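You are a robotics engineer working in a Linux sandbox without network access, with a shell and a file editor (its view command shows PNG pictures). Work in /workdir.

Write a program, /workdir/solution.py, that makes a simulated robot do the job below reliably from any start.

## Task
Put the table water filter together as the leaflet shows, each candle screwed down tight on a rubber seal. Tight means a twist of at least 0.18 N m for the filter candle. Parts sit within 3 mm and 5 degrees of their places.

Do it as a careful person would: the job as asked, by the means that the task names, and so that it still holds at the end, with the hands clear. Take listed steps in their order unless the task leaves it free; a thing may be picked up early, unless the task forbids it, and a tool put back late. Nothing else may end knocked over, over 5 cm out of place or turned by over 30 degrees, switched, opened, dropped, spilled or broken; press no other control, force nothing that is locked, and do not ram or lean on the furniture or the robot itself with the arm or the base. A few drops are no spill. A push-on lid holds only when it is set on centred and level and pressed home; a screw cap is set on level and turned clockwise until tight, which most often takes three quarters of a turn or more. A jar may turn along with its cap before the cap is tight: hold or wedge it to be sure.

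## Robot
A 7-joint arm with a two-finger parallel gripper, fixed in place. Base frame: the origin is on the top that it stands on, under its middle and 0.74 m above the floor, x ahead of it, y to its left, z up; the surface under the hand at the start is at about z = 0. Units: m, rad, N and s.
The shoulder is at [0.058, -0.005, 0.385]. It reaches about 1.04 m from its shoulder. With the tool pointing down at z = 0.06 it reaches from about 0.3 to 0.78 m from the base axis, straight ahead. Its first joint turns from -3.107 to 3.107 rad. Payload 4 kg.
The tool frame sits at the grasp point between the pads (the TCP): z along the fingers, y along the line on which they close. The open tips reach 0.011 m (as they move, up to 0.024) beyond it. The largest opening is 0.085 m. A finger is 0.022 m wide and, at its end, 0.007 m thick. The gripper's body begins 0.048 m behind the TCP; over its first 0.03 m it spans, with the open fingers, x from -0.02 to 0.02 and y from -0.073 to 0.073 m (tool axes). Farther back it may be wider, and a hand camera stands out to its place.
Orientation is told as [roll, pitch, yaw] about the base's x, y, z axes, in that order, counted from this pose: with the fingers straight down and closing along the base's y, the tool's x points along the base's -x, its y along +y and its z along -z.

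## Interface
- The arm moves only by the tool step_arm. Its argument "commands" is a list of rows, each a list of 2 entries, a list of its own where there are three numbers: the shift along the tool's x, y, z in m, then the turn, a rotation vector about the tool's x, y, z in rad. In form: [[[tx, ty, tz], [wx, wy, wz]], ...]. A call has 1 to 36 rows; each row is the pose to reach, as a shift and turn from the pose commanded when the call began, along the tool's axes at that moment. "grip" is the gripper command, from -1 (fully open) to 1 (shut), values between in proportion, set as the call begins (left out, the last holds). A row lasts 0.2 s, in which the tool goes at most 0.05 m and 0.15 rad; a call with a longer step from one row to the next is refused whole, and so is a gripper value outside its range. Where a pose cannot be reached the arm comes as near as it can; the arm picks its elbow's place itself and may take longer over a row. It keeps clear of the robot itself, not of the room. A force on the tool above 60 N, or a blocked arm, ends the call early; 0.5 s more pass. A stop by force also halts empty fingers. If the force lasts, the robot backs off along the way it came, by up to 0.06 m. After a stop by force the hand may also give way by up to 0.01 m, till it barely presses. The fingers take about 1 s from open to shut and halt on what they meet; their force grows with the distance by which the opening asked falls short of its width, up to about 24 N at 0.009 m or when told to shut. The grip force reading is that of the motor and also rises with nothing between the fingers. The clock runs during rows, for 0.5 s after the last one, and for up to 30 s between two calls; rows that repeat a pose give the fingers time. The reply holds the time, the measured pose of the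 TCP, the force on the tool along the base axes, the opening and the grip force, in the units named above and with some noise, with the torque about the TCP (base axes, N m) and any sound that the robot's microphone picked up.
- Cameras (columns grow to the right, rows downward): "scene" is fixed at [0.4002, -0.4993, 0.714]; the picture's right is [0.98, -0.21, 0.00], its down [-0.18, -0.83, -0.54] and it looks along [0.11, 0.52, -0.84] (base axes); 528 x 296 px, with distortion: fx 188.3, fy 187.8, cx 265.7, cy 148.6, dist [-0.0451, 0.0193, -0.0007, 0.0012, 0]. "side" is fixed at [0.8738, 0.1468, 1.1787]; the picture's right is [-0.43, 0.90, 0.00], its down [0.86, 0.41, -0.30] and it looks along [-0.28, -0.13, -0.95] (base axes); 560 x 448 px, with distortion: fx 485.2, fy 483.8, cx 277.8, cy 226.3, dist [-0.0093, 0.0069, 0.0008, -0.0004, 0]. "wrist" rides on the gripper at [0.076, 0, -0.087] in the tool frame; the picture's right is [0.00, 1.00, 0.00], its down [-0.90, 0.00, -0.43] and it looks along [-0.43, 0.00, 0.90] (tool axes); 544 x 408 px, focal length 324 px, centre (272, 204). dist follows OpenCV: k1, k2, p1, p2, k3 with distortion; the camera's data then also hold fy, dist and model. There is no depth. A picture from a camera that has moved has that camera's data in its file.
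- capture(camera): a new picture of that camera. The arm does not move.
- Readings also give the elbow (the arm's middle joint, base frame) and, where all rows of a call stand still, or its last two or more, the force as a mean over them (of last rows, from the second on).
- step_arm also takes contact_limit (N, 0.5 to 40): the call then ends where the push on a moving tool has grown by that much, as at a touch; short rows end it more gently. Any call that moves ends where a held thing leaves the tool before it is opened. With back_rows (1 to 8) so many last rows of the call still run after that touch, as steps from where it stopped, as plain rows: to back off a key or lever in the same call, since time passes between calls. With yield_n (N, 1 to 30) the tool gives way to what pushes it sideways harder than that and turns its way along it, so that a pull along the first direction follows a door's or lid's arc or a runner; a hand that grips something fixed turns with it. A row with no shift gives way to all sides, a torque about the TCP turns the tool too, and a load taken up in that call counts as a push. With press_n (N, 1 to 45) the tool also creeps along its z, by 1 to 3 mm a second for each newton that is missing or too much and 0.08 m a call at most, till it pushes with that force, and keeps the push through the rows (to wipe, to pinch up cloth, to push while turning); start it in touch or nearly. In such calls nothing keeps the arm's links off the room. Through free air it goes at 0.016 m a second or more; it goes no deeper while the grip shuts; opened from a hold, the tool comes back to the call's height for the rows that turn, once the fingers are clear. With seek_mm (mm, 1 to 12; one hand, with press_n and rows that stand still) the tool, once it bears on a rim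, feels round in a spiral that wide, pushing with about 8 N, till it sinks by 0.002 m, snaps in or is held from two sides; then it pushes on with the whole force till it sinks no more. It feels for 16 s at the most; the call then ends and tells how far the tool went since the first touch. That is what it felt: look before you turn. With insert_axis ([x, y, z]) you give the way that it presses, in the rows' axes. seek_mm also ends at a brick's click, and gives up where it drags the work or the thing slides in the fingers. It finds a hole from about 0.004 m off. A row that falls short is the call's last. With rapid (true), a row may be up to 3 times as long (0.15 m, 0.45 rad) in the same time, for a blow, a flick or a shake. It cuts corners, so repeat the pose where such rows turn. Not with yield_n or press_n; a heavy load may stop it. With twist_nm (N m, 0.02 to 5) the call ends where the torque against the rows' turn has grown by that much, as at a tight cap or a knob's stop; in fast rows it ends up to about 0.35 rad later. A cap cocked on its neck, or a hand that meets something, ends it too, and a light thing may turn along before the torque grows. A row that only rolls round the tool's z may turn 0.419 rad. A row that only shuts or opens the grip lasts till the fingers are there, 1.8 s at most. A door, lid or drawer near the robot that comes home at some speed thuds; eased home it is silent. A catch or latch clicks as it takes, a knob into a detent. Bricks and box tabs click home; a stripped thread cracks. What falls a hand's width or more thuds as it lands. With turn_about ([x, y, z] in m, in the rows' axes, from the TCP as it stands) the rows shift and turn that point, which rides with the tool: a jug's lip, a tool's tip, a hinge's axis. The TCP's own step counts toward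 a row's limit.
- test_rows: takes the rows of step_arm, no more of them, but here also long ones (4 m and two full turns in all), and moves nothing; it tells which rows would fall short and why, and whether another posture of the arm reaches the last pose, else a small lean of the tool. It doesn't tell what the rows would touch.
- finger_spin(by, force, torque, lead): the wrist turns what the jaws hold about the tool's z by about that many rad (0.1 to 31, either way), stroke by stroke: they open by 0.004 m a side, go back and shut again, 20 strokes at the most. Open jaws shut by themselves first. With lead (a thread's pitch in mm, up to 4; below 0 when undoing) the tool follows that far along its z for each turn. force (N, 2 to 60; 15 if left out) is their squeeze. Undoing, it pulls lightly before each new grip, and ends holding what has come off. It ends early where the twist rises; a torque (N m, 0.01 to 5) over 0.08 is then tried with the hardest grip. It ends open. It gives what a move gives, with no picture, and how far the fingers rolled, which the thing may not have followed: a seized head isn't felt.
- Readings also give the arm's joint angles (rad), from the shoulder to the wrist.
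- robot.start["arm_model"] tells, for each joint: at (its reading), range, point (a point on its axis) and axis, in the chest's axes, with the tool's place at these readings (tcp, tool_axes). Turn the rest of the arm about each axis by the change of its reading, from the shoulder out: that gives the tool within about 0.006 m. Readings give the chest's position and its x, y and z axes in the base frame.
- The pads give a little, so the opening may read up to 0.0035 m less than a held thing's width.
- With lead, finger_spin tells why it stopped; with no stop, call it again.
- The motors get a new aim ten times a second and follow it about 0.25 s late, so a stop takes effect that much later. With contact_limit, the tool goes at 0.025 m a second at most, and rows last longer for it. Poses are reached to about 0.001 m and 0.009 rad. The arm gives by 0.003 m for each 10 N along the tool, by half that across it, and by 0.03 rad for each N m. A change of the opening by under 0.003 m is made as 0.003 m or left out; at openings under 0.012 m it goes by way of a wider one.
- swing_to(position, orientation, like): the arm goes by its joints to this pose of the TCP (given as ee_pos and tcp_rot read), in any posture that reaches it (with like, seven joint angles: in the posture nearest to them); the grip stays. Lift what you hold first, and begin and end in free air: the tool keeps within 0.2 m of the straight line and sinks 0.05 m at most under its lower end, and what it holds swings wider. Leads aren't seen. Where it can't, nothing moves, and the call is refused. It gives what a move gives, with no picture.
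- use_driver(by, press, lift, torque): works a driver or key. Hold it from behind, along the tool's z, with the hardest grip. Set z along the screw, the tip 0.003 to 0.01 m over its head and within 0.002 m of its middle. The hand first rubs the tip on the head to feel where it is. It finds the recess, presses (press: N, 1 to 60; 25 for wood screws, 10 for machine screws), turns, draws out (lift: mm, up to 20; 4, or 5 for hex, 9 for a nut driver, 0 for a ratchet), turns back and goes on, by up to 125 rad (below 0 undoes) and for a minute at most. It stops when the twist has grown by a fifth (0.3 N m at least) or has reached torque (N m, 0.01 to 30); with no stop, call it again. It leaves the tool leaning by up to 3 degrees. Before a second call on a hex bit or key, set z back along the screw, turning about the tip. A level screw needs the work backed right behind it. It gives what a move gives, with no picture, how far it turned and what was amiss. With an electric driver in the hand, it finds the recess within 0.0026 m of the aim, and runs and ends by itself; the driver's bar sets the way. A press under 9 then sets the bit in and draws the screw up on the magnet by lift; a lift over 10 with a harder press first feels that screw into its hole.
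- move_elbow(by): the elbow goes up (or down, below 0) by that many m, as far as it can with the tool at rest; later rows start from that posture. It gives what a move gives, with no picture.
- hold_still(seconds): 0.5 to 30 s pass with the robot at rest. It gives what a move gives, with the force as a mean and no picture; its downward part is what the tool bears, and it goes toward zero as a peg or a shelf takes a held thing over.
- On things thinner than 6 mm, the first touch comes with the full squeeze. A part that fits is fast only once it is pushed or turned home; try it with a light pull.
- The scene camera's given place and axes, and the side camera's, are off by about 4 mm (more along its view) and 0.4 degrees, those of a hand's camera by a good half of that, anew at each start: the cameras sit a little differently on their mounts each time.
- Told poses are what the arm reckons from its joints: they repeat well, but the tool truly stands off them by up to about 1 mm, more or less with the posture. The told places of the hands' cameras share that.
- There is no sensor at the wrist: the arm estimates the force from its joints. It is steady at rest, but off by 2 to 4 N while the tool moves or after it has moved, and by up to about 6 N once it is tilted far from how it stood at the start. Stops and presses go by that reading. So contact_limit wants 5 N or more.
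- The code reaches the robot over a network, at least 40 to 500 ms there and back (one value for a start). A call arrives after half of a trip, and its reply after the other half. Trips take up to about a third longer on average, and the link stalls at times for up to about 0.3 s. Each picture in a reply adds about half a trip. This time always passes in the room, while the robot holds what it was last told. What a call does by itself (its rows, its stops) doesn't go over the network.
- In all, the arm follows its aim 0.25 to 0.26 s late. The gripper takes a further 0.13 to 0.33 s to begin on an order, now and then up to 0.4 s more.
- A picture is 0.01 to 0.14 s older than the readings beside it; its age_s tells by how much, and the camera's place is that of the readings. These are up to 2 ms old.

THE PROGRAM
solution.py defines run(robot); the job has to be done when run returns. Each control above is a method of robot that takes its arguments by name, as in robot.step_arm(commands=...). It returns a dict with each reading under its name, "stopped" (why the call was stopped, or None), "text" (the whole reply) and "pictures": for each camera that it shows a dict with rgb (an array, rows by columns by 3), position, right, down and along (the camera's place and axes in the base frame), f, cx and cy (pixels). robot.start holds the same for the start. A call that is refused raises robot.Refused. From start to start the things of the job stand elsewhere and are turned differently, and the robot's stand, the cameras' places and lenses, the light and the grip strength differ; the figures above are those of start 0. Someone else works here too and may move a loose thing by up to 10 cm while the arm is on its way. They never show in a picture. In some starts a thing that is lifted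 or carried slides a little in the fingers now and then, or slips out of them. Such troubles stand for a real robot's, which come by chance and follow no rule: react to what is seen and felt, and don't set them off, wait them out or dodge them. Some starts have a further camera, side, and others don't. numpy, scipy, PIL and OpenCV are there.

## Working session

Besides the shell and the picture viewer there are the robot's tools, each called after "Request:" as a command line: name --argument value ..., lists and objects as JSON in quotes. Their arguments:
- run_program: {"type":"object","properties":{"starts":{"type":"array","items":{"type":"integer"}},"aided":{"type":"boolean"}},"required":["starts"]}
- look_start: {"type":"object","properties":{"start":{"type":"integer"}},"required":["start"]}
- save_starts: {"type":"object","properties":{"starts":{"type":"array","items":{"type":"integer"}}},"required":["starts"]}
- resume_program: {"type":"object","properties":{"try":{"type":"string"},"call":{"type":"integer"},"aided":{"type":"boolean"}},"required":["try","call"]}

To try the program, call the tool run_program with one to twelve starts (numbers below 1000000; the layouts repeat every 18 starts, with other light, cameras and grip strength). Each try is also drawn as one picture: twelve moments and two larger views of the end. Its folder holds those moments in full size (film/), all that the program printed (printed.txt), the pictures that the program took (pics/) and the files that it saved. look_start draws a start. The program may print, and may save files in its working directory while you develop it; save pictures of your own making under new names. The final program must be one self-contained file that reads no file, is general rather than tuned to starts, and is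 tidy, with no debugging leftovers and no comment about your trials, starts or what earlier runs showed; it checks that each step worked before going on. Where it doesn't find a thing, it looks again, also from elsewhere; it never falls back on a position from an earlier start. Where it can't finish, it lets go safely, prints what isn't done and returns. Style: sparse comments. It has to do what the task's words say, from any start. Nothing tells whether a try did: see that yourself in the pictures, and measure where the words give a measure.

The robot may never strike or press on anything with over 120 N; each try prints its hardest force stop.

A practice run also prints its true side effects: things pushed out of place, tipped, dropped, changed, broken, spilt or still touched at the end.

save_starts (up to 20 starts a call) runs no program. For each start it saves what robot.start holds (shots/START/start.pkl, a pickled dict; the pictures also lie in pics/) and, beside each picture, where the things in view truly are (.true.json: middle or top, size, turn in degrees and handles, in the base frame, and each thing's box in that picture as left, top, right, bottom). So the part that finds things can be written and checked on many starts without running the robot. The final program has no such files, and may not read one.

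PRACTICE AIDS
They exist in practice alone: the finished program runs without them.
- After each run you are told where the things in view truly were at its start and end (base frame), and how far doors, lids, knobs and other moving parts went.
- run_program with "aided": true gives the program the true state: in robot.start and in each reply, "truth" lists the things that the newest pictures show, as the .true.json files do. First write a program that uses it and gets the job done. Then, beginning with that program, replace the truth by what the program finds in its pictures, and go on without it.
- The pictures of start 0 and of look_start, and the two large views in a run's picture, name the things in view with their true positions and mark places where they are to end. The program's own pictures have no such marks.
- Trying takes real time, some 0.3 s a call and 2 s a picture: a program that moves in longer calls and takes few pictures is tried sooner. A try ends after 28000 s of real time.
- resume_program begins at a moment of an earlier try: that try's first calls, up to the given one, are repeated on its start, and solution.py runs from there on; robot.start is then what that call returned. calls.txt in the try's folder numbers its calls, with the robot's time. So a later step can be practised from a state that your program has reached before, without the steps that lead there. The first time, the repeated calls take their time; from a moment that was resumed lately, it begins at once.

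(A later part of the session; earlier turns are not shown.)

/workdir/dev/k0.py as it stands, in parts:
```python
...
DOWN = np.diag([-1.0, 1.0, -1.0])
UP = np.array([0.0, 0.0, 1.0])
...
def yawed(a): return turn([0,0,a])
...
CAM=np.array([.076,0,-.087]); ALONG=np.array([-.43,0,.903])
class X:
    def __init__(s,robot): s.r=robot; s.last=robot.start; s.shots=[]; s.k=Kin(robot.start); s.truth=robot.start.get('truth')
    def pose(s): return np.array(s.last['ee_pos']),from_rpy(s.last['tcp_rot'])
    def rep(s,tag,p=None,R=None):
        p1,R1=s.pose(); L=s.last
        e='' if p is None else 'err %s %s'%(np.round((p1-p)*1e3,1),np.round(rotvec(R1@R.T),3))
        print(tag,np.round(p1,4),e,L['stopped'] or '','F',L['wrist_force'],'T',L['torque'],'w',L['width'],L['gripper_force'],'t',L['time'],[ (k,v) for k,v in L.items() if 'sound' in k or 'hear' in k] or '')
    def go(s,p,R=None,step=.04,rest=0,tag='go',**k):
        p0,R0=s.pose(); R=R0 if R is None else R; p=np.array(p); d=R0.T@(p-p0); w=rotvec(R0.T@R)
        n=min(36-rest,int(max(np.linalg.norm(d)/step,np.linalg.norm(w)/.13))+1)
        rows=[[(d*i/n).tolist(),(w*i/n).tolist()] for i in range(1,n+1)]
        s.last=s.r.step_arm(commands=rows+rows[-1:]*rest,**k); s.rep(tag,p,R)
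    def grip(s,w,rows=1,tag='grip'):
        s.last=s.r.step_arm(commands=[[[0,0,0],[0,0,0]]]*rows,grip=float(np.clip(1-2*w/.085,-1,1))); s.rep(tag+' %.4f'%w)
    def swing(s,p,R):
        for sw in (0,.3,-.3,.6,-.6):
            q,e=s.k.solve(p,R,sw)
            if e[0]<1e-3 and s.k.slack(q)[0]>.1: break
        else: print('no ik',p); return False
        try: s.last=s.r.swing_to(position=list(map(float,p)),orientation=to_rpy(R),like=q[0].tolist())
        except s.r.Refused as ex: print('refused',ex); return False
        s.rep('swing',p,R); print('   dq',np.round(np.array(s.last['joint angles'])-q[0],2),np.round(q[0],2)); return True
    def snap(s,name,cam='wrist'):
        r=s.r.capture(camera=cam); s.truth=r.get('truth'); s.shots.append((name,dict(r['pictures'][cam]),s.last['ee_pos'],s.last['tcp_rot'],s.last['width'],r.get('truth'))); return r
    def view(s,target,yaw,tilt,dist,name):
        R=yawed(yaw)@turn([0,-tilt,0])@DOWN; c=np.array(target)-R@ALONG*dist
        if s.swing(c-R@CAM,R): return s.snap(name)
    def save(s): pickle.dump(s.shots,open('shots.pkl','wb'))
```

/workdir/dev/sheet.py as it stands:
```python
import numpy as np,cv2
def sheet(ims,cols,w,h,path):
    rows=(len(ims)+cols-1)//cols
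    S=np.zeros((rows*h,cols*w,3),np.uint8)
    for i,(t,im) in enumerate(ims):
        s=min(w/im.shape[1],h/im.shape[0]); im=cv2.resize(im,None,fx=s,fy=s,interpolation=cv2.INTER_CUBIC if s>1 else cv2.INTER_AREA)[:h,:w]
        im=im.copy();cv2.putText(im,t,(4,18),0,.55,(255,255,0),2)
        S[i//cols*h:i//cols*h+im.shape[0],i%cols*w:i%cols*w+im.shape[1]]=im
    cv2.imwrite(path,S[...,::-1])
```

View /tmp/a.png

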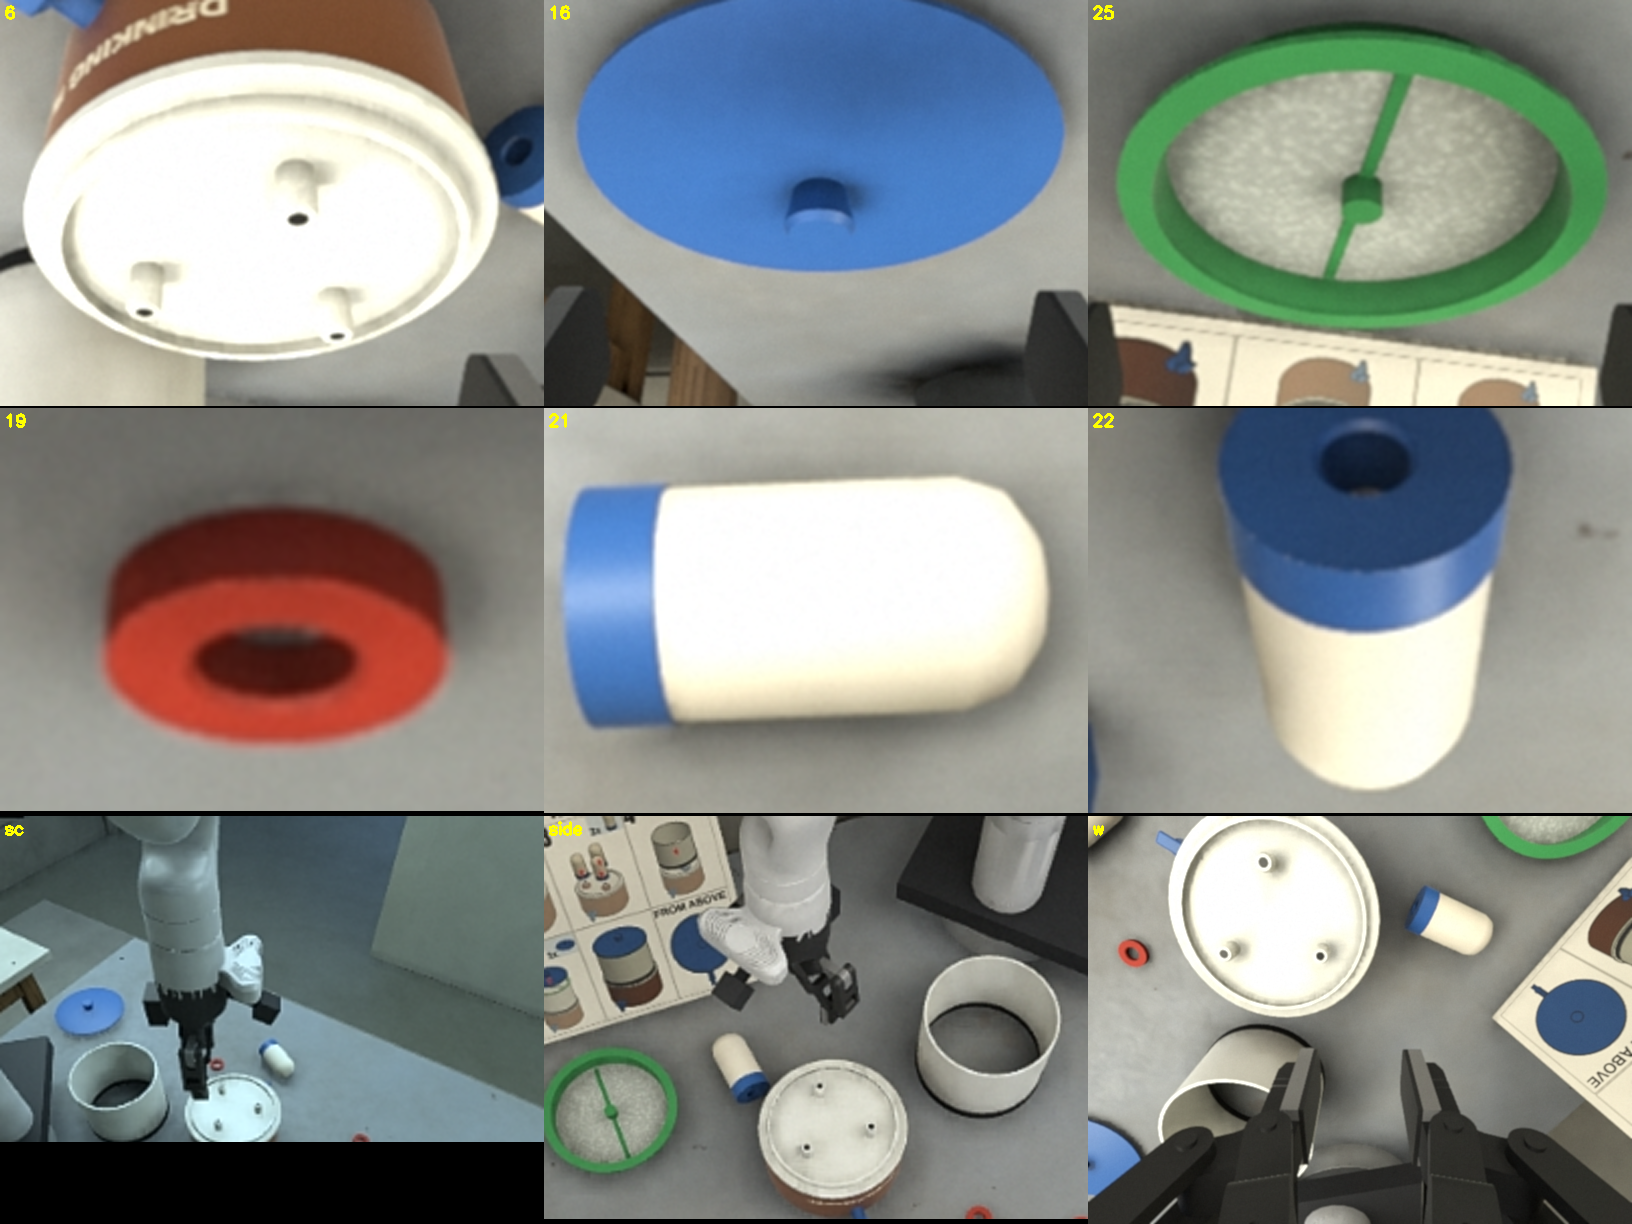

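```bash
cd /workdir; cat > dev/x2.py <<'E'
STUDS=np.array([[ 0.4335,-0.0896],[0.511,-0.0688],[0.4542,-0.012]])
def tr(x,name,near=None):
    L=[t for t in (x.last.get('truth') or []) if name in t['name']]
    if near is not None and L: L=[min(L,key=lambda t:np.linalg.norm(np.array(t['centre'][:2])-near[:2]))]
    for t in L: print('      TRUE',name,t['centre'],t['size'],t['yaw'],t['tilt'],t['foot_top_z'])
def run(robot):
    x=X(robot); pi=np.pi
    for k,(s,ws) in enumerate([([.465,.146],[.034,.031,.028,.025]),([.422,.269],[.030]),([.715,-.12],[.028])]):
        s=np.array(s); R=yawed(pi+np.arctan2(s[1],s[0]))@DOWN
        x.swing([*s,.2],R); x.go([*s,.06],R,grip=1-2*.046/.085); x.snap('pre'); x.go([*s,.026],R,rest=1)
        for w in ws: x.grip(w); x.snap('g%g'%w); tr(x,'seal',s)
        x.go([*s,.2],R); x.snap('up'); tr(x,'seal',s)
        st=STUDS[k]; R=yawed(np.radians([225,165,105][k]))@DOWN
        x.swing([*st,.2],R); x.go([*st,.152],R,rest=1); x.snap('over'); tr(x,'seal',st)
        x.go([*st,.120],R,contact_limit=6,step=.004); x.snap('down'); print(x.last['text'][:150]); tr(x,'seal',st)
        x.grip(.04); x.go([*st,.2],R); x.snap('done'); tr(x,'seal',st)
    x.save()
E
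cat dev/k0.py dev/x2.py > solution.py
```

```text
(no output)
```

Request:
run_program --starts '[0]' --aided true

```text
start 0: the program ran to its end; ended at 76 s after 54 calls; force stops 0; side effects: none; picture: runs/004_start0/film.png
truly, at the start (base frame, m): rubber seal middle [0.715, -0.12, 0.004], turned -175.0 degrees; rubber seal middle [0.465, 0.146, 0.004], turned -98.0 degrees; rubber seal middle [0.422, 0.269, 0.004], turned -129.0 degrees; filter drum middle [0.259, 0.059, 0.061], turned -47.0 degrees; silt strainer middle [0.539, -0.342, 0.011], turned 48.0 degrees; filter lid middle [0.181, 0.394, 0.017], turned -31.0 degrees; filter candle middle [0.413, -0.22, 0.023], turned -37.0 degrees; filter candle middle [0.6, 0.114, 0.023], turned 17.0 degrees; filter candle middle [0.78, -0.281, 0.023], turned -15.0 degrees; filter crock middle [0.482, -0.041, 0.06], turned 135.0 degrees
truly, at the end (base frame, m): rubber seal middle [0.454, -0.012, 0.115], turned 116.0 degrees; rubber seal middle [0.434, -0.089, 0.119], turned -70.0 degrees; rubber seal middle [0.511, -0.068, 0.119], turned -178.0 degrees; filter drum middle [0.259, 0.059, 0.061], turned -47.0 degrees; silt strainer middle [0.539, -0.342, 0.011], turned 48.0 degrees; filter lid middle [0.181, 0.394, 0.017], turned -31.0 degrees; filter candle middle [0.413, -0.22, 0.023], turned -37.0 degrees; filter candle middle [0.6, 0.114, 0.023], turned 17.0 degrees; filter candle middle [0.78, -0.281, 0.023], turned -15.0 degrees; filter crock middle [0.482, -0.041, 0.06], turned 135.0 degrees
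0.1388]   F [-0.8, -1.4, 1.3] T [0.24, -0.22, 0.0] w 0.0405 0.2 t 52.7 
go [ 0.5095 -0.0688  0.2016] err [-1.5  0.   1.6] [ 0.002 -0.008  0.007]  F [0.2, 0.0, -0.2] T [0.0, -0.18, -0.18] w 0.0405 0.0 t 53.9 
      TRUE seal [0.511, -0.068, 0.119] [0.032, 0.032, 0.008] -178.0 0 [0.115, 0.123]
swing [ 0.7147 -0.1196  0.1997] err [-0.3  0.4 -0.3] [ 0.003  0.005 -0.003]  F [0.5, -1.1, 0.3] T [0.14, 0.02, 0.0] w 0.0405 0.2 t 57.5 
   dq [ 0.    0.    0.01 -0.01 -0.01  0.01 -0.  ] [-0.18  1.04  0.    0.8  -0.    1.29  0.02]
go [ 0.7159 -0.1204  0.0604] err [ 0.9 -0.4  0.4] [ 0.001 -0.002  0.002]  F [-0.5, -1.4, 0.3] T [0.23, -0.09, -0.15] w 0.0464 0.0 t 59.2 
go [ 0.715  -0.1203  0.0256] err [ 0.  -0.3 -0.4] [ 0.001 -0.002  0.002]  F [0.9, -0.8, 1.9] T [0.36, 0.1, -0.01] w 0.0464 0.0 t 60.7 
grip 0.0280 [ 0.7151 -0.1203  0.0259]   F [0.9, -0.8, 2.2] T [0.36, 0.09, -0.02] w 0.0304 4.6 t 62.0 
      TRUE seal [0.715, -0.12, 0.004] [0.032, 0.032, 0.008] -175.0 0 [0.0, 0.008]
go [ 0.7149 -0.1194  0.2002] err [-0.1  0.6  0.2] [ 0.001 -0.002  0.002]  F [1.7, -1.6, -0.3] T [0.39, 0.21, -0.1] w 0.0304 3.7 t 64.0 
      TRUE seal [0.715, -0.119, 0.178] [0.032, 0.032, 0.008] -175.0 0 [0.174, 0.182]
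swing [ 0.4546 -0.0111  0.2   ] err [0.4 0.9 0. ] [-0.002 -0.001  0.003]  F [1.1, -0.8, 1.1] T [0.26, 0.04, -0.03] w 0.0304 4.2 t 68.9 
   dq [ 0.03 -0.    0.04 -0.   -0.02  0.    0.02] [-0.03  0.49  0.    1.98 -0.    0.67 -1.27]
go [ 0.4538 -0.0124  0.1525] err [-0.4 -0.4  0.5] [-0.001  0.002 -0.007]  F [-0.2, -1.2, 1.7] T [0.25, -0.19, -0.11] w 0.0304 3.6 t 70.2 
      TRUE seal [0.454, -0.012, 0.13] [0.032, 0.032, 0.008] 119.0 0 [0.126, 0.134]
go [ 0.4541 -0.0126  0.1311] err [-0.1 -0.6 11.1] [-0.     0.001  0.001] stopped in row 8: the force on the tool changed by as much as was asked; the commanded pose now lies on the row's line, as far along as the tool got F [1.0, -0.9, -4.3] T [0.28, -0.19, -0.05] w 0.0312 5.9 t 72.7 
time: 72.7
ee_pos: [0.4541, -0.0126, 0.1311]
tcp_rot: [0.001, 0.0, 1.834]
wrist_force: [1.0, -0.9, -4.3]
torque: [0.28, -0.19, -0.05]
width: 0.0312
gr
      TRUE seal [0.454, -0.012, 0.115] [0.032, 0.032, 0.008] 116.0 1 [0.111, 0.119]
grip 0.0400 [ 0.4541 -0.0125  0.1316]   F [-0.5, -0.5, 1.0] T [0.27, -0.18, -0.04] w 0.0401 0.0 t 74.7 
go [ 0.454  -0.012   0.2016] err [-0.2  0.   1.6] [-0.001 -0.002  0.001]  F [-0.2, -0.6, -0.6] T [0.05, -0.09, -0.04] w 0.0401 0.0 t 75.8 
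      TRUE seal [0.454, -0.012, 0.115] [0.032, 0.032, 0.008] 116.0 1 [0.111, 0.12]
```

```bash
cd /workdir; grep -v -E "dq|^(ee_pos|tcp_rot|wrist_f|torque|width|time|gr$)" runs/004_start0/printed.txt | sed 's/the force on the tool changed.*tool got/TOUCH/' | cut -c1-170 | head -36; python3 - <<'E'
import sys,pickle; sys.path.insert(0,'dev')
from sheet import sheet
S=pickle.load(open('runs/004_start0/shots.pkl','rb'))
sheet([(f'{i} {s[0]}',s[1]['rgb'][150:390,112:432]) for i,s in enumerate(S) if i in (0,1,2,4,5,6,7,8,12,18,19,20)],4,400,300,'/tmp/a.png')
E
```

```text
swing [0.4653 0.1463 0.2   ] err [0.3 0.3 0. ] [ 0.001 -0.003 -0.001]  F [0.4, -0.4, -0.4] T [0.13, -0.1, -0.04] w 0.0851 0.1 t 8.4 
go [0.464  0.1455 0.0593] err [-1.  -0.5 -0.7] [-0.003  0.001  0.001]  F [1.3, -1.2, 0.1] T [0.32, 0.03, 0.01] w 0.0464 0.1 t 10.2 
go [0.465  0.1461 0.0263] err [0.  0.1 0.3] [-0.003  0.001  0.001]  F [-0.7, -0.4, 1.1] T [0.02, -0.17, -0.04] w 0.0464 0.0 t 11.7 
grip 0.0340 [0.465  0.1461 0.0263]   F [-0.8, -0.4, 1.1] T [0.01, -0.19, -0.04] w 0.0344 0.1 t 13.0 
      TRUE seal [0.465, 0.146, 0.004] [0.032, 0.032, 0.008] -98.0 0 [0.0, 0.008]
grip 0.0310 [0.465  0.1461 0.0263]   F [-0.8, -0.3, 1.3] T [0.01, -0.18, -0.04] w 0.0315 0.3 t 14.7 
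      TRUE seal [0.465, 0.146, 0.004] [0.032, 0.032, 0.008] -98.0 0 [0.0, 0.008]
grip 0.0280 [0.465  0.1461 0.0265]   F [-0.8, -0.4, 1.6] T [0.02, -0.17, -0.04] w 0.0304 5.0 t 16.3 
      TRUE seal [0.465, 0.146, 0.004] [0.032, 0.032, 0.008] -98.0 0 [0.0, 0.008]
grip 0.0250 [0.465  0.146  0.0266]   F [-0.9, -0.4, 1.4] T [0.02, -0.18, -0.04] w 0.0296 8.9 t 17.7 
      TRUE seal [0.465, 0.146, 0.004] [0.032, 0.032, 0.008] -98.0 0 [0.0, 0.008]
go [0.4653 0.1459 0.1994] err [ 0.3 -0.1 -0.6] [-0.001  0.002  0.001]  F [0.2, -1.3, 1.1] T [0.17, -0.03, 0.03] w 0.0296 8.6 t 20.4 
      TRUE seal [0.466, 0.146, 0.177] [0.032, 0.032, 0.008] -98.0 0 [0.173, 0.181]
swing [ 0.4338 -0.0896  0.1995] err [ 0.3  0.  -0.5] [-0.003  0.    -0.004]  F [1.0, -1.1, 1.0] T [0.16, 0.04, -0.02] w 0.0296 8.8 t 24.7 
go [ 0.433  -0.0897  0.1521] err [-0.5 -0.1  0.1] [ 0.005 -0.002  0.005]  F [1.0, -1.3, 1.6] T [0.16, 0.07, -0.08] w 0.0296 9.1 t 26.7 
      TRUE seal [0.433, -0.089, 0.129] [0.032, 0.032, 0.008] -70.0 0 [0.125, 0.134]
go [ 0.4337 -0.0896  0.1416] err [ 0.2  0.  21.6] [ 0.005 -0.002  0.005] stopped in row 5: TOUCH F [1.7, -2.1, -3.6] T [0.33, -0.15, 0.04] w 0.0312 13.0 t 28.7 
      TRUE seal [0.434, -0.089, 0.119] [0.032, 0.032, 0.008] -70.0 1 [0.115, 0.124]
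grip 0.0400 [ 0.4336 -0.0896  0.1417]   F [-0.1, -1.9, 1.7] T [0.31, -0.12, 0.06] w 0.0409 0.0 t 30.7 
go [ 0.4338 -0.0896  0.2021] err [0.3 0.  2.1] [-0.004 -0.001 -0.002]  F [1.7, -1.1, -0.3] T [0.25, 0.12, -0.17] w 0.0409 0.0 t 32.0 
      TRUE seal [0.434, -0.089, 0.119] [0.032, 0.032, 0.008] -70.0 1 [0.115, 0.124]
swing [0.4226 0.2687 0.1999] err [ 0.6 -0.3 -0.1] [-0.002 -0.001  0.   ]  F [1.2, -1.5, -0.9] T [0.28, 0.1, 0.04] w 0.0409 0.0 t 36.3 
go [0.4213 0.2695 0.0596] err [-0.7  0.5 -0.4] [-0.002 -0.     0.001]  F [0.4, -2.4, 0.8] T [0.3, -0.01, -0.01] w 0.0456 0.1 t 37.8 
go [0.4219 0.269  0.0264] err [-0.1  0.   0.4] [0.004 0.    0.001]  F [0.1, -2.5, 1.4] T [0.42, -0.11, -0.14] w 0.0456 0.0 t 39.3 
grip 0.0300 [0.4218 0.2689 0.0264]   F [0.0, -2.4, 1.6] T [0.41, -0.11, -0.15] w 0.0312 2.7 t 40.6 
      TRUE seal [0.422, 0.269, 0.004] [0.032, 0.032, 0.008] -129.0 0 [0.0, 0.008]
go [0.4223 0.2693 0.1994] err [ 0.3  0.3 -0.6] [-0.002 -0.001  0.   ]  F [1.5, -0.8, 1.3] T [0.23, 0.2, -0.1] w 0.0312 2.1 t 43.3 
      TRUE seal [0.422, 0.269, 0.177] [0.032, 0.032, 0.008] -130.0 0 [0.173, 0.181]
swing [ 0.5117 -0.0685  0.1997] err [ 0.7  0.3 -0.3] [-0.005  0.002 -0.002]  F [0.6, 0.6, 0.0] T [0.09, 0.04, 0.03] w 0.0312 2.2 t 47.2 
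go [ 0.5103 -0.069   0.1525] err [-0.7 -0.2  0.5] [ 0.004  0.001 -0.002]  F [0.8, -0.6, 1.7] T [0.22, 0.14, 0.06] w 0.0312 2.7 t 48.5 
      TRUE seal [0.51, -0.069, 0.13] [0.032, 0.032, 0.008] -177.0 0 [0.126, 0.134]
go [ 0.5119 -0.0681  0.1388] err [ 0.9  0.7 18.8] [ 0.002  0.001 -0.002] stopped in row 6: TOUCH F [0.5, -1.6, -2.5] T [0.24, -0.24, 0.0] w 0.0319 2.9 t 50.7 

      TRUE seal [0.511, -0.068, 0.119] [0.032, 0.032, 0.008] -178.0 0 [0.115, 0.123]
grip 0.0400 [ 0.5119 -0.068   0.1388]   F [-0.8, -1.4, 1.3] T [0.24, -0.22, 0.0] w 0.0405 0.2 t 52.7 
go [ 0.5095 -0.0688  0.2016] err [-1.5  0.   1.6] [ 0.002 -0.008  0.007]  F [0.2, 0.0, -0.2] T [0.0, -0.18, -0.18] w 0.0405 0.0 t 53.9 
```

View /tmp/a.png

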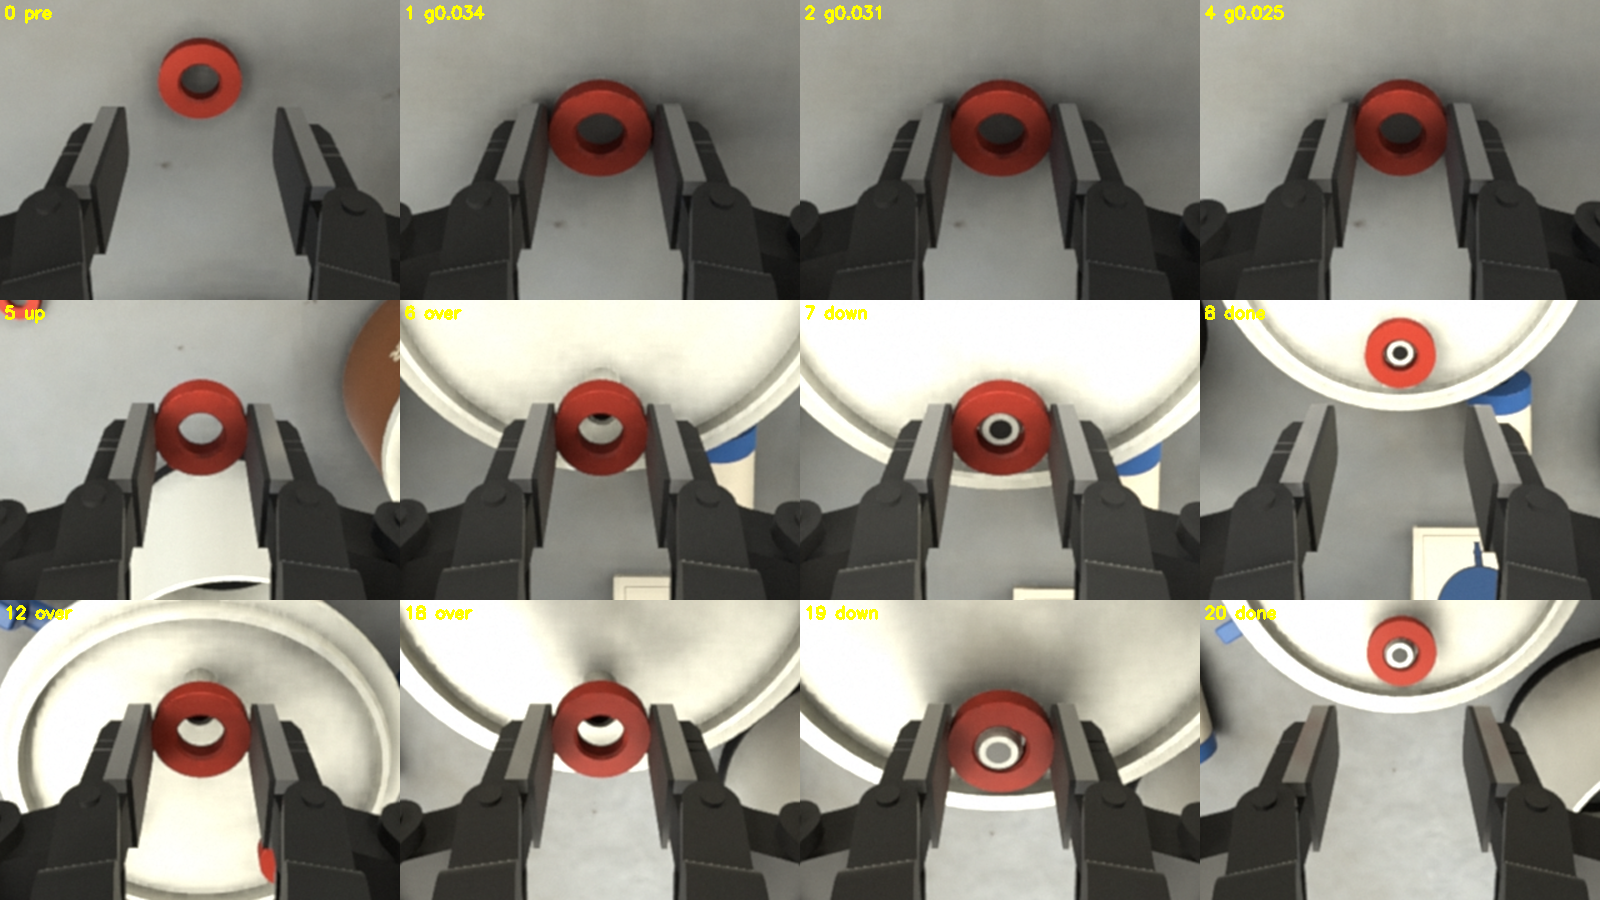

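```bash
cd /workdir; sed -i "s/L\['stopped'\] or ''/(L['stopped'] or '')[:60]/; s/; print('   dq'.*; return True/; return True/" dev/k0.py; head -5 dev/x2.py > dev/xh.py; cat > dev/x3.py <<'E'
def txt(x): print('   >>',' | '.join(l for l in x.last['text'].split('\n') if l.split(':')[0] not in ('time','ee_pos','tcp_rot','wrist_force','torque','width','gripper_force','joint angles','elbow','chest position','chest axes')))
def press(x,k):
    st=STUDS[k]; R=yawed(np.radians([225,165,105][k]))@DOWN
    x.swing([*st,.2],R); x.go([*st,.155],R,rest=1,grip=1-2*.018/.085)
    if k==0:
        for z in np.arange(.148,.125,-.003): x.go([*st,z],R,rest=2); tr(x,'seal',st)
    elif k==1:
        x.go([*st,.12],R,contact_limit=30,step=.004); txt(x); tr(x,'seal',st)
    else:
        x.go([*st,.144],R); x.last=x.r.step_arm(commands=[[[0,0,0],[0,0,0]]]*12,press_n=30); x.rep('press'); txt(x); tr(x,'seal',st)
    x.snap('pressed'); x.go([*st,.2],R); x.snap('pressed'); tr(x,'seal',st)
def flip(x,c,yaw,spot,az):
    u=np.array([np.cos(np.radians(yaw+90)),np.sin(np.radians(yaw+90)),0]); a=np.radians(45)
    def frame(u,n):
        z=np.sin(a)*u-np.cos(a)*n; xx=np.cos(a)*u+np.sin(a)*n; return np.array([xx,np.cross(z,xx),z]).T
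    R=frame(u,UP); p=np.r_[c,.0265]
    x.swing(p+.2*UP,R); x.go(p+.07*UP,R,grip=1-2*.066/.085); x.snap('pre'); x.go(p,R,rest=1); x.snap('at'); x.grip(0); tr(x,'candle',p); x.go(p+.2*UP,R); x.snap('up'); tr(x,'candle',p)
    n=-np.array([np.cos(az),np.sin(az),0]); R=frame(-UP,n); p=np.r_[spot,.0445]+.0035*n
    x.swing(p+.2*UP,R); tr(x,'candle',p); x.go(p+.01*UP,R,rest=1); x.snap('low'); x.go(p-.004*UP,R,contact_limit=6,step=.003); tr(x,'candle',p); x.grip(.07); tr(x,'candle',p)
    x.go(p-.08*R[:,2]+.04*UP,R); x.snap('stood'); tr(x,'candle',p); x.go(p-.08*R[:,2]+.2*UP,R)
def run(robot):
    x=X(robot); pi=np.pi
    for k in range(3): press(x,k)
    spot=np.array([.62,.05])
    flip(x,[.6,.114],17,spot,-1.2)
    R=yawed(pi)@DOWN; x.swing([*spot,.25],R); x.snap('top'); x.go([*spot,.13],R); x.snap('top')
    c=min([t for t in x.last['truth'] if 'candle' in t['name']],key=lambda t:np.linalg.norm(t['centre'][:2]-spot))['centre'][:2]
    x.go([*c,.075],R,rest=1); x.grip(0); x.snap('held'); x.go([*c,.26],R); x.snap('held'); tr(x,'candle',spot)
    st=STUDS[0]; x.swing([*st,.26],R); x.go([*st,.205],R,rest=1); x.snap('over'); tr(x,'candle',st)
    x.go([*st,.17],R,contact_limit=8,step=.004); tr(x,'candle',st); x.snap('on')
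    x.save()
E
cat dev/k0.py dev/xh.py dev/x3.py > solution.py; sed -i 's/^class X:/class X:\n    pass\nclass X:/; s/s.k=Kin(robot.start)/s.k=Kin(robot.start if "arm_model" in robot.start else pickle.load(open("\/workdir\/shots\/0\/start.pkl","rb")))/' solution.py; sed -i 's/s.k=Kin(robot.start)/s.k=Kin(robot.start if "arm_model" in robot.start else pickle.load(open("\/workdir\/shots\/0\/start.pkl","rb")))/' dev/k0.py
```

```text
(no output)
```

Request:
resume_program --try "004_start0" --call 53 --aided true

```text
start 0: the program ran to its end; ended at 172 s after 56 calls; force stops 0; side effects: wf candle1 is still touched; picture: runs/005_start0/film.png
truly, at the start (base frame, m): rubber seal middle [0.715, -0.12, 0.004], turned -175.0 degrees; rubber seal middle [0.465, 0.146, 0.004], turned -98.0 degrees; rubber seal middle [0.422, 0.269, 0.004], turned -129.0 degrees; filter drum middle [0.259, 0.059, 0.061], turned -47.0 degrees; silt strainer middle [0.539, -0.342, 0.011], turned 48.0 degrees; filter lid middle [0.181, 0.394, 0.017], turned -31.0 degrees; filter candle middle [0.413, -0.22, 0.023], turned -37.0 degrees; filter candle middle [0.6, 0.114, 0.023], turned 17.0 degrees; filter candle middle [0.78, -0.281, 0.023], turned -15.0 degrees; filter crock middle [0.482, -0.041, 0.06], turned 135.0 degrees
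truly, at the end (base frame, m): rubber seal middle [0.455, -0.012, 0.104], turned 116.0 degrees; rubber seal middle [0.433, -0.089, 0.104], turned -71.0 degrees; rubber seal middle [0.511, -0.069, 0.104], turned -178.0 degrees; filter drum middle [0.259, 0.059, 0.061], turned -47.0 degrees; silt strainer middle [0.539, -0.342, 0.011], turned 48.0 degrees; filter lid middle [0.181, 0.394, 0.017], turned -31.0 degrees; filter candle middle [0.413, -0.22, 0.023], turned -37.0 degrees; filter candle middle [0.433, -0.089, 0.159], turned 16.0 degrees; filter candle middle [0.78, -0.281, 0.023], turned -15.0 degrees; filter crock middle [0.481, -0.041, 0.06], turned 135.0 degrees; filter leaflet middle [0.359, -0.478, 0.133], turned 135.0 degrees
0.2444] err [ 0.1 -0.1 -0.1] [-0.001 -0.003  0.   ]  F [1.0, -0.9, -0.2] T [0.46, 0.2, -0.12] w 0.046 23.7 t 144.2 
      TRUE candle [0.62, 0.05, 0.244] [0.048, 0.046, 0.089] 20.0 0 [0.2, 0.289]
go [0.6182 0.053  0.0545] err [-0.5 -0.3  0. ] [ 0.005  0.003 -0.   ]  F [1.1, -2.0, -0.5] T [0.48, 0.17, -0.08] w 0.0456 22.2 t 146.0 
go [0.6184 0.054  0.0455] err [-0.3  0.7  5. ] [ 0.002  0.004 -0.002] stopped in row 5: the force on the tool changed by as much a F [1.0, -2.0, 0.2] T [0.63, 0.08, 0.05] w 0.0456 23.4 t 148.1 
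      TRUE candle [0.619, 0.052, 0.045] [0.048, 0.046, 0.089] 15.0 1 [0.0, 0.09]
grip 0.0700 [0.6185 0.054  0.0452]   F [0.7, -2.4, 1.6] T [0.59, 0.18, 0.04] w 0.0709 0.1 t 149.6 
      TRUE candle [0.619, 0.052, 0.045] [0.048, 0.046, 0.089] 15.0 0 [0.0, 0.089]
go [0.5975 0.1055 0.1415] err [-0.7 -0.5  0.4] [ 0.004 -0.005  0.   ]  F [0.6, -1.7, 2.3] T [0.54, 0.26, -0.1] w 0.0705 0.0 t 150.9 
      TRUE candle [0.619, 0.052, 0.045] [0.048, 0.046, 0.089] 15.0 0 [0.0, 0.089]
go [0.5983 0.1058 0.3004] err [ 0.1 -0.2 -0.7] [-0.003  0.004  0.001]  F [1.2, -1.5, 1.1] T [0.49, 0.25, -0.05] w 0.0705 0.1 t 153.4 
swing [0.6202 0.0501 0.2496] err [ 0.2  0.1 -0.4] [ 0.002  0.004 -0.001]  F [-0.6, -0.7, 0.0] T [0.06, -0.13, -0.05] w 0.0705 0.0 t 157.5 
go [0.6211 0.0502 0.1301] err [1.1 0.2 0.1] [-0.002 -0.007  0.001]  F [2.7, -1.1, 2.3] T [0.24, 0.23, -0.04] w 0.0709 0.1 t 159.0 
go [0.6176 0.0515 0.0755] err [-1.4 -0.5  0.5] [ 0.  0. -0.]  F [0.6, -1.9, 0.6] T [0.29, -0.02, -0.12] w 0.0709 0.1 t 161.4 
grip 0.0000 [0.6176 0.0515 0.0755]   F [0.7, -2.1, 0.9] T [0.3, -0.02, -0.12] w 0.0448 23.3 t 163.4 
go [0.6192 0.0516 0.2594] err [ 0.2 -0.4 -0.6] [ 0.     0.004 -0.   ]  F [1.3, -1.3, -2.1] T [0.2, 0.11, -0.08] w 0.0448 23.5 t 165.3 
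      TRUE candle [0.621, 0.052, 0.228] [0.048, 0.046, 0.089] 15.0 0 [0.184, 0.273]
swing [ 0.4332 -0.0893  0.2607] err [-0.3  0.3  0.7] [ 0.     0.    -0.001]  F [1.1, 0.2, -1.0] T [0.17, 0.16, -0.1] w 0.0448 23.7 t 168.2 
go [ 0.4341 -0.0893  0.2043] err [ 0.6  0.3 -0.7] [-0.     0.002  0.001]  F [0.4, -1.7, -0.2] T [0.25, 0.1, 0.03] w 0.0448 22.9 t 169.5 
      TRUE candle [0.436, -0.089, 0.173] [0.048, 0.046, 0.089] 15.0 0 [0.129, 0.218]
go [ 0.432  -0.089   0.1895] err [-1.5  0.6 19.5] [ 0.001  0.007 -0.   ] stopped in row 6: the force on the tool changed by as much a F [-3.0, -0.8, 1.3] T [0.34, -0.13, -0.12] w 0.0448 23.3 t 171.6 
      TRUE candle [0.433, -0.089, 0.159] [0.048, 0.046, 0.089] 16.0 0 [0.114, 0.203]
```

```bash
cd /workdir; cat runs/005_start0/printed.txt | sed 's/ T \[[^]]*\]//; s/\[0.032, 0.032, 0.008\]//' | cut -c1-170 | head -44; python3 - <<'E'
import sys,pickle; sys.path.insert(0,'dev')
from sheet import sheet
S=pickle.load(open('runs/005_start0/shots.pkl','rb'))
sheet([(f'{i} {s[0]}',s[1]['rgb']) for i,s in enumerate(S) if i in (0,1,6,7,8,9,10,12,13,14,15,16)],4,400,300,'/tmp/a.png')
E
```

```text
swing [ 0.4336 -0.0894  0.2002] err [0.1 0.2 0.2] [ 0.004  0.001 -0.005]  F [0.6, 0.3, 1.0] w 0.0401 0.1 t 83.2 
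go [ 0.433  -0.0887  0.1551] err [-0.5  0.9  0.1] [-0.006 -0.001  0.003]  F [1.0, -1.6, -0.1] w 0.0181 0.0 t 84.5 
go [ 0.434  -0.0905  0.1477] err [ 0.5 -0.9 -0.3] [ 0.001 -0.004  0.005]  F [1.1, -1.2, -0.9] w 0.0181 0.1 t 85.8 
      TRUE seal [0.434, -0.089, 0.119]  -70.0 1 [0.115, 0.124]
go [ 0.4343 -0.0905  0.1472] err [ 0.8 -0.9  2.2] [ 0.003  0.003 -0.006]  F [1.1, -2.1, 3.7] w 0.0181 0.3 t 87.2 
      TRUE seal [0.434, -0.089, 0.119]  -71.0 0 [0.115, 0.123]
go [ 0.4345 -0.09    0.1442] err [ 1.  -0.4  2.2] [-0.001 -0.004  0.002]  F [1.4, -1.8, 7.8] w 0.0181 0.3 t 88.5 
      TRUE seal [0.434, -0.089, 0.116]  -70.0 0 [0.112, 0.12]
go [ 0.4342 -0.0892  0.1396] err [0.7 0.4 0.6] [-0.002 -0.002  0.   ]  F [1.8, -2.1, 9.9] w 0.0181 0.1 t 89.8 
      TRUE seal [0.434, -0.088, 0.112]  -70.0 0 [0.107, 0.116]
go [ 0.4339 -0.0896  0.1357] err [ 0.4  0.  -0.3] [-0.001 -0.004  0.   ]  F [2.4, -1.6, 8.8] w 0.0181 0.1 t 91.0 
      TRUE seal [0.434, -0.088, 0.108]  -70.0 0 [0.104, 0.112]
go [ 0.4339 -0.0897  0.1326] err [ 0.4 -0.1 -0.4] [ 0.001  0.004 -0.001]  F [2.8, -1.2, 9.2] w 0.0181 0.0 t 92.3 
      TRUE seal [0.434, -0.089, 0.105]  -70.0 0 [0.101, 0.109]
go [ 0.4336 -0.0895  0.1321] err [0.1 0.1 2.1] [ 0.001 -0.005  0.   ]  F [3.0, -0.8, 12.5] w 0.0184 1.1 t 93.7 
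      TRUE seal [0.434, -0.089, 0.104]  -70.0 0 [0.1, 0.108]
go [ 0.4339 -0.0897  0.1321] err [ 0.4 -0.1  5.1] [0. 0. 0.]  F [0.8, -0.9, 23.0] w 0.0184 1.0 t 94.9 
      TRUE seal [0.434, -0.089, 0.104]  -70.0 0 [0.1, 0.108]
go [ 0.4302 -0.0885  0.1887] err [ -3.3   1.1 -11.3] [0.004 0.011 0.   ]  F [0.2, -0.6, -0.3] w 0.0181 0.1 t 96.3 
      TRUE seal [0.433, -0.088, 0.104]  -71.0 0 [0.1, 0.108]
swing [ 0.5113 -0.069   0.2001] err [ 0.3 -0.2  0.1] [0.001 0.004 0.001]  F [0.8, -1.6, 1.2] w 0.0181 0.0 t 100.8 
go [ 0.511 -0.068  0.155] err [0.  0.8 0. ] [-0.002 -0.007  0.001]  F [1.0, -1.1, 2.4] w 0.0181 0.1 t 102.1 
go [ 0.5114 -0.0689  0.132 ] err [ 0.4 -0.1 12. ] [ 0.001 -0.002  0.002]  F [-5.3, 0.7, 26.5] w 0.0184 0.7 t 104.6 
   >> joints allow a turn about the tool's z of: [3.84, -4.189]
      TRUE seal [0.511, -0.069, 0.104]  -178.0 0 [0.1, 0.108]
go [ 0.5104 -0.0687  0.1877] err [ -0.6   0.1 -12.3] [ 0.001  0.004 -0.004]  F [1.1, -0.3, 0.1] w 0.0181 0.1 t 106.0 
      TRUE seal [0.511, -0.069, 0.104]  -178.0 0 [0.1, 0.108]
swing [ 0.4546 -0.0114  0.2002] err [0.4 0.6 0.2] [-0.001 -0.003  0.003]  F [0.0, -0.8, 0.9] w 0.0181 0.0 t 110.5 
go [ 0.4532 -0.0123  0.1548] err [-1.  -0.3 -0.2] [ 0.003  0.006 -0.006]  F [-0.2, -0.5, 0.9] w 0.0181 0.0 t 111.8 
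go [ 0.4546 -0.012   0.1445] err [0.4 0.  0.5] [-0.001 -0.005  0.003]  F [0.6, -0.5, 0.3] w 0.0181 0.2 t 112.6 
press [ 0.4567 -0.0112  0.1322]   F [-4.6, 1.4, 29.4] w 0.0192 3.0 t 115.8 
   >> mean force: [-3.73, 1.03, 23.17] | joints allow a turn about the tool's z of: [2.967, -5.411]
      TRUE seal [0.455, -0.012, 0.104]  116.0 0 [0.1, 0.108]
go [ 0.4523 -0.012   0.1859] err [ -1.9   0.  -14.1] [-0.    -0.002  0.003] stopped in row 2: the held thing left the tool; the commande F [-0.5, -0.3, -0.4] w 0.0181 0.1
      TRUE seal [0.455, -0.012, 0.104]  116.0 0 [0.1, 0.108]
swing [0.6001 0.1145 0.2264] err [ 0.1  0.5 -0.1] [-0.002  0.003 -0.005]  F [-1.2, -1.2, -0.6] w 0.0181 0.1 t 128.4 
go [0.6004 0.1139 0.0964] err [ 0.4 -0.1 -0.1] [ 0.004 -0.002  0.008]  F [-1.2, -0.3, 0.7] w 0.0659 0.1 t 130.0 
go [0.6001 0.1139 0.0265] err [ 0.1 -0.1  0. ] [-0.001  0.001 -0.001]  F [-0.1, -1.2, -0.1] w 0.0659 0.1 t 131.6 
grip 0.0000 [0.6005 0.1143 0.0274]   F [0.2, -1.0, 0.6] w 0.046 23.3 t 133.9 
      TRUE candle [0.601, 0.114, 0.023] [0.048, 0.046, 0.089] 17.0 90 [0.0, 0.047]
go [0.5989 0.1136 0.2254] err [-1.1 -0.4 -1.1] [-0.002  0.    -0.003]  F [-1.6, -0.1, -2.0] w 0.046 23.6 t 136.3 
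      TRUE candle [0.599, 0.114, 0.221] [0.048, 0.046, 0.089] 17.0 90 [0.198, 0.245]
swing [0.6188 0.0532 0.2444] err [ 0.1 -0.1 -0.1] [-0.001 -0.003  0.   ]  F [1.0, -0.9, -0.2] w 0.046 23.7 t 144.2 
      TRUE candle [0.62, 0.05, 0.244] [0.048, 0.046, 0.089] 20.0 0 [0.2, 0.289]
```

View /tmp/a.png

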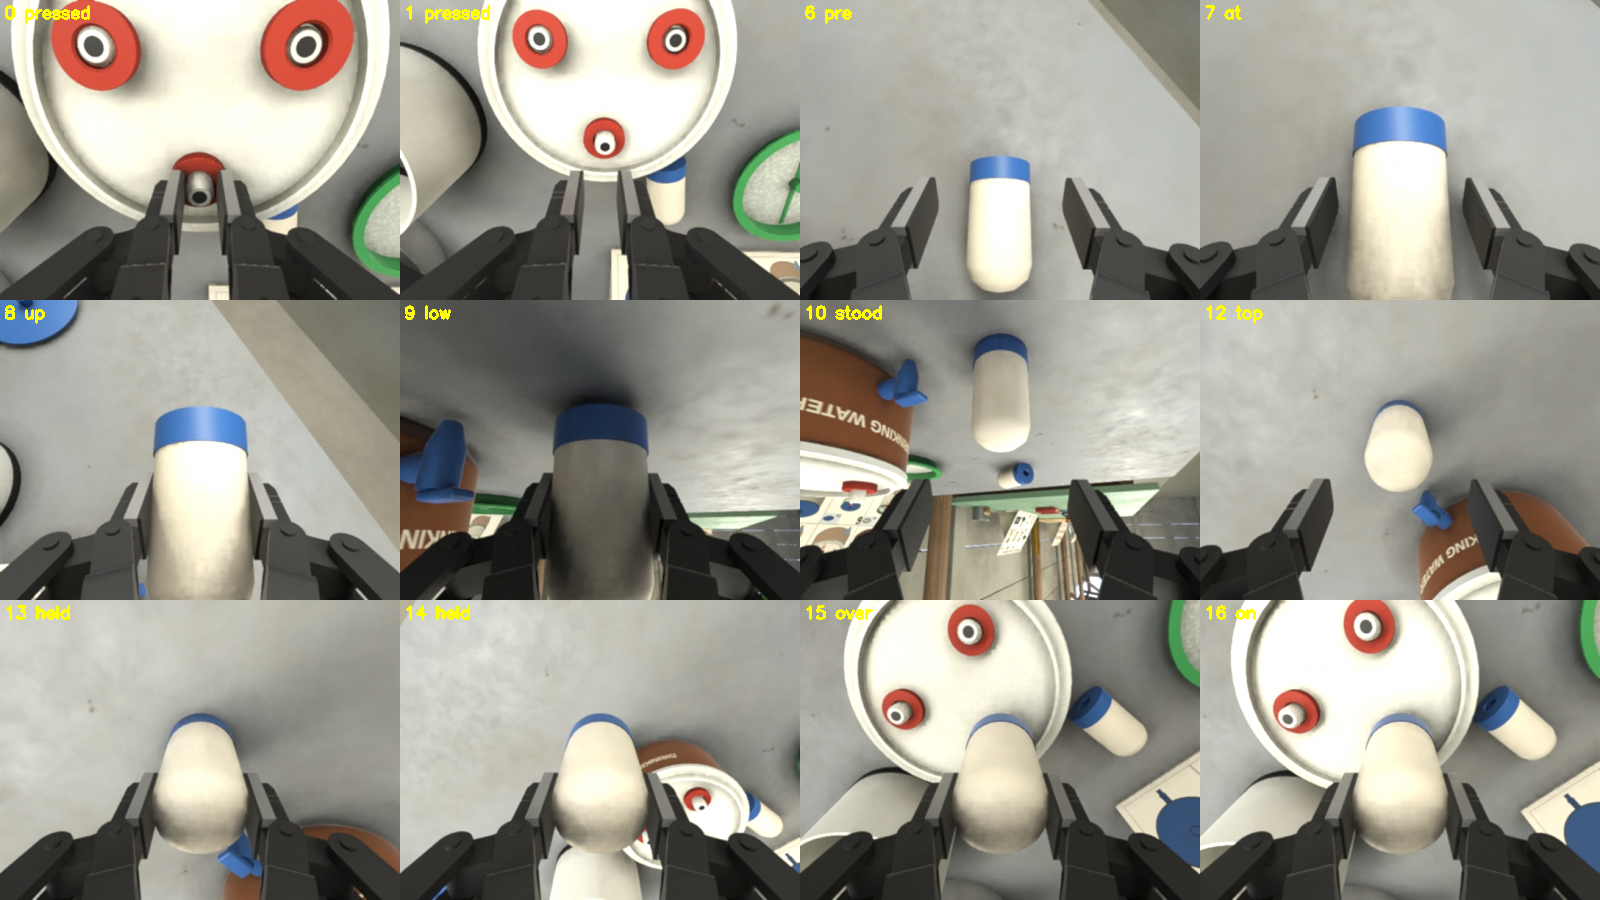

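```bash
cd /workdir; tail -3 runs/005_start0/calls.txt; python3 - <<'E'
s=open('dev/x3.py').read()
open('dev/xh2.py','w').write(s[:s.index('def run')])
E
cat > dev/x4.py <<'E'
def run(robot):
    x=X(robot); pi=np.pi; st=STUDS[0]; print('arm_model' in robot.start)
    for i in range(8):
        x.last=robot.finger_spin(by=2.0,force=25,torque=.3,lead=3.0); x.rep('spin'); txt(x); tr(x,'candle',st); tr(x,'crock'); tr(x,'seal',st)
    x.snap('on')
    x.save()
E
cat dev/k0.py dev/xh.py dev/xh2.py dev/x4.py > solution.py
```

```text
107 169.7 s capture
108 171.6 s step_arm
109 171.8 s capture
```

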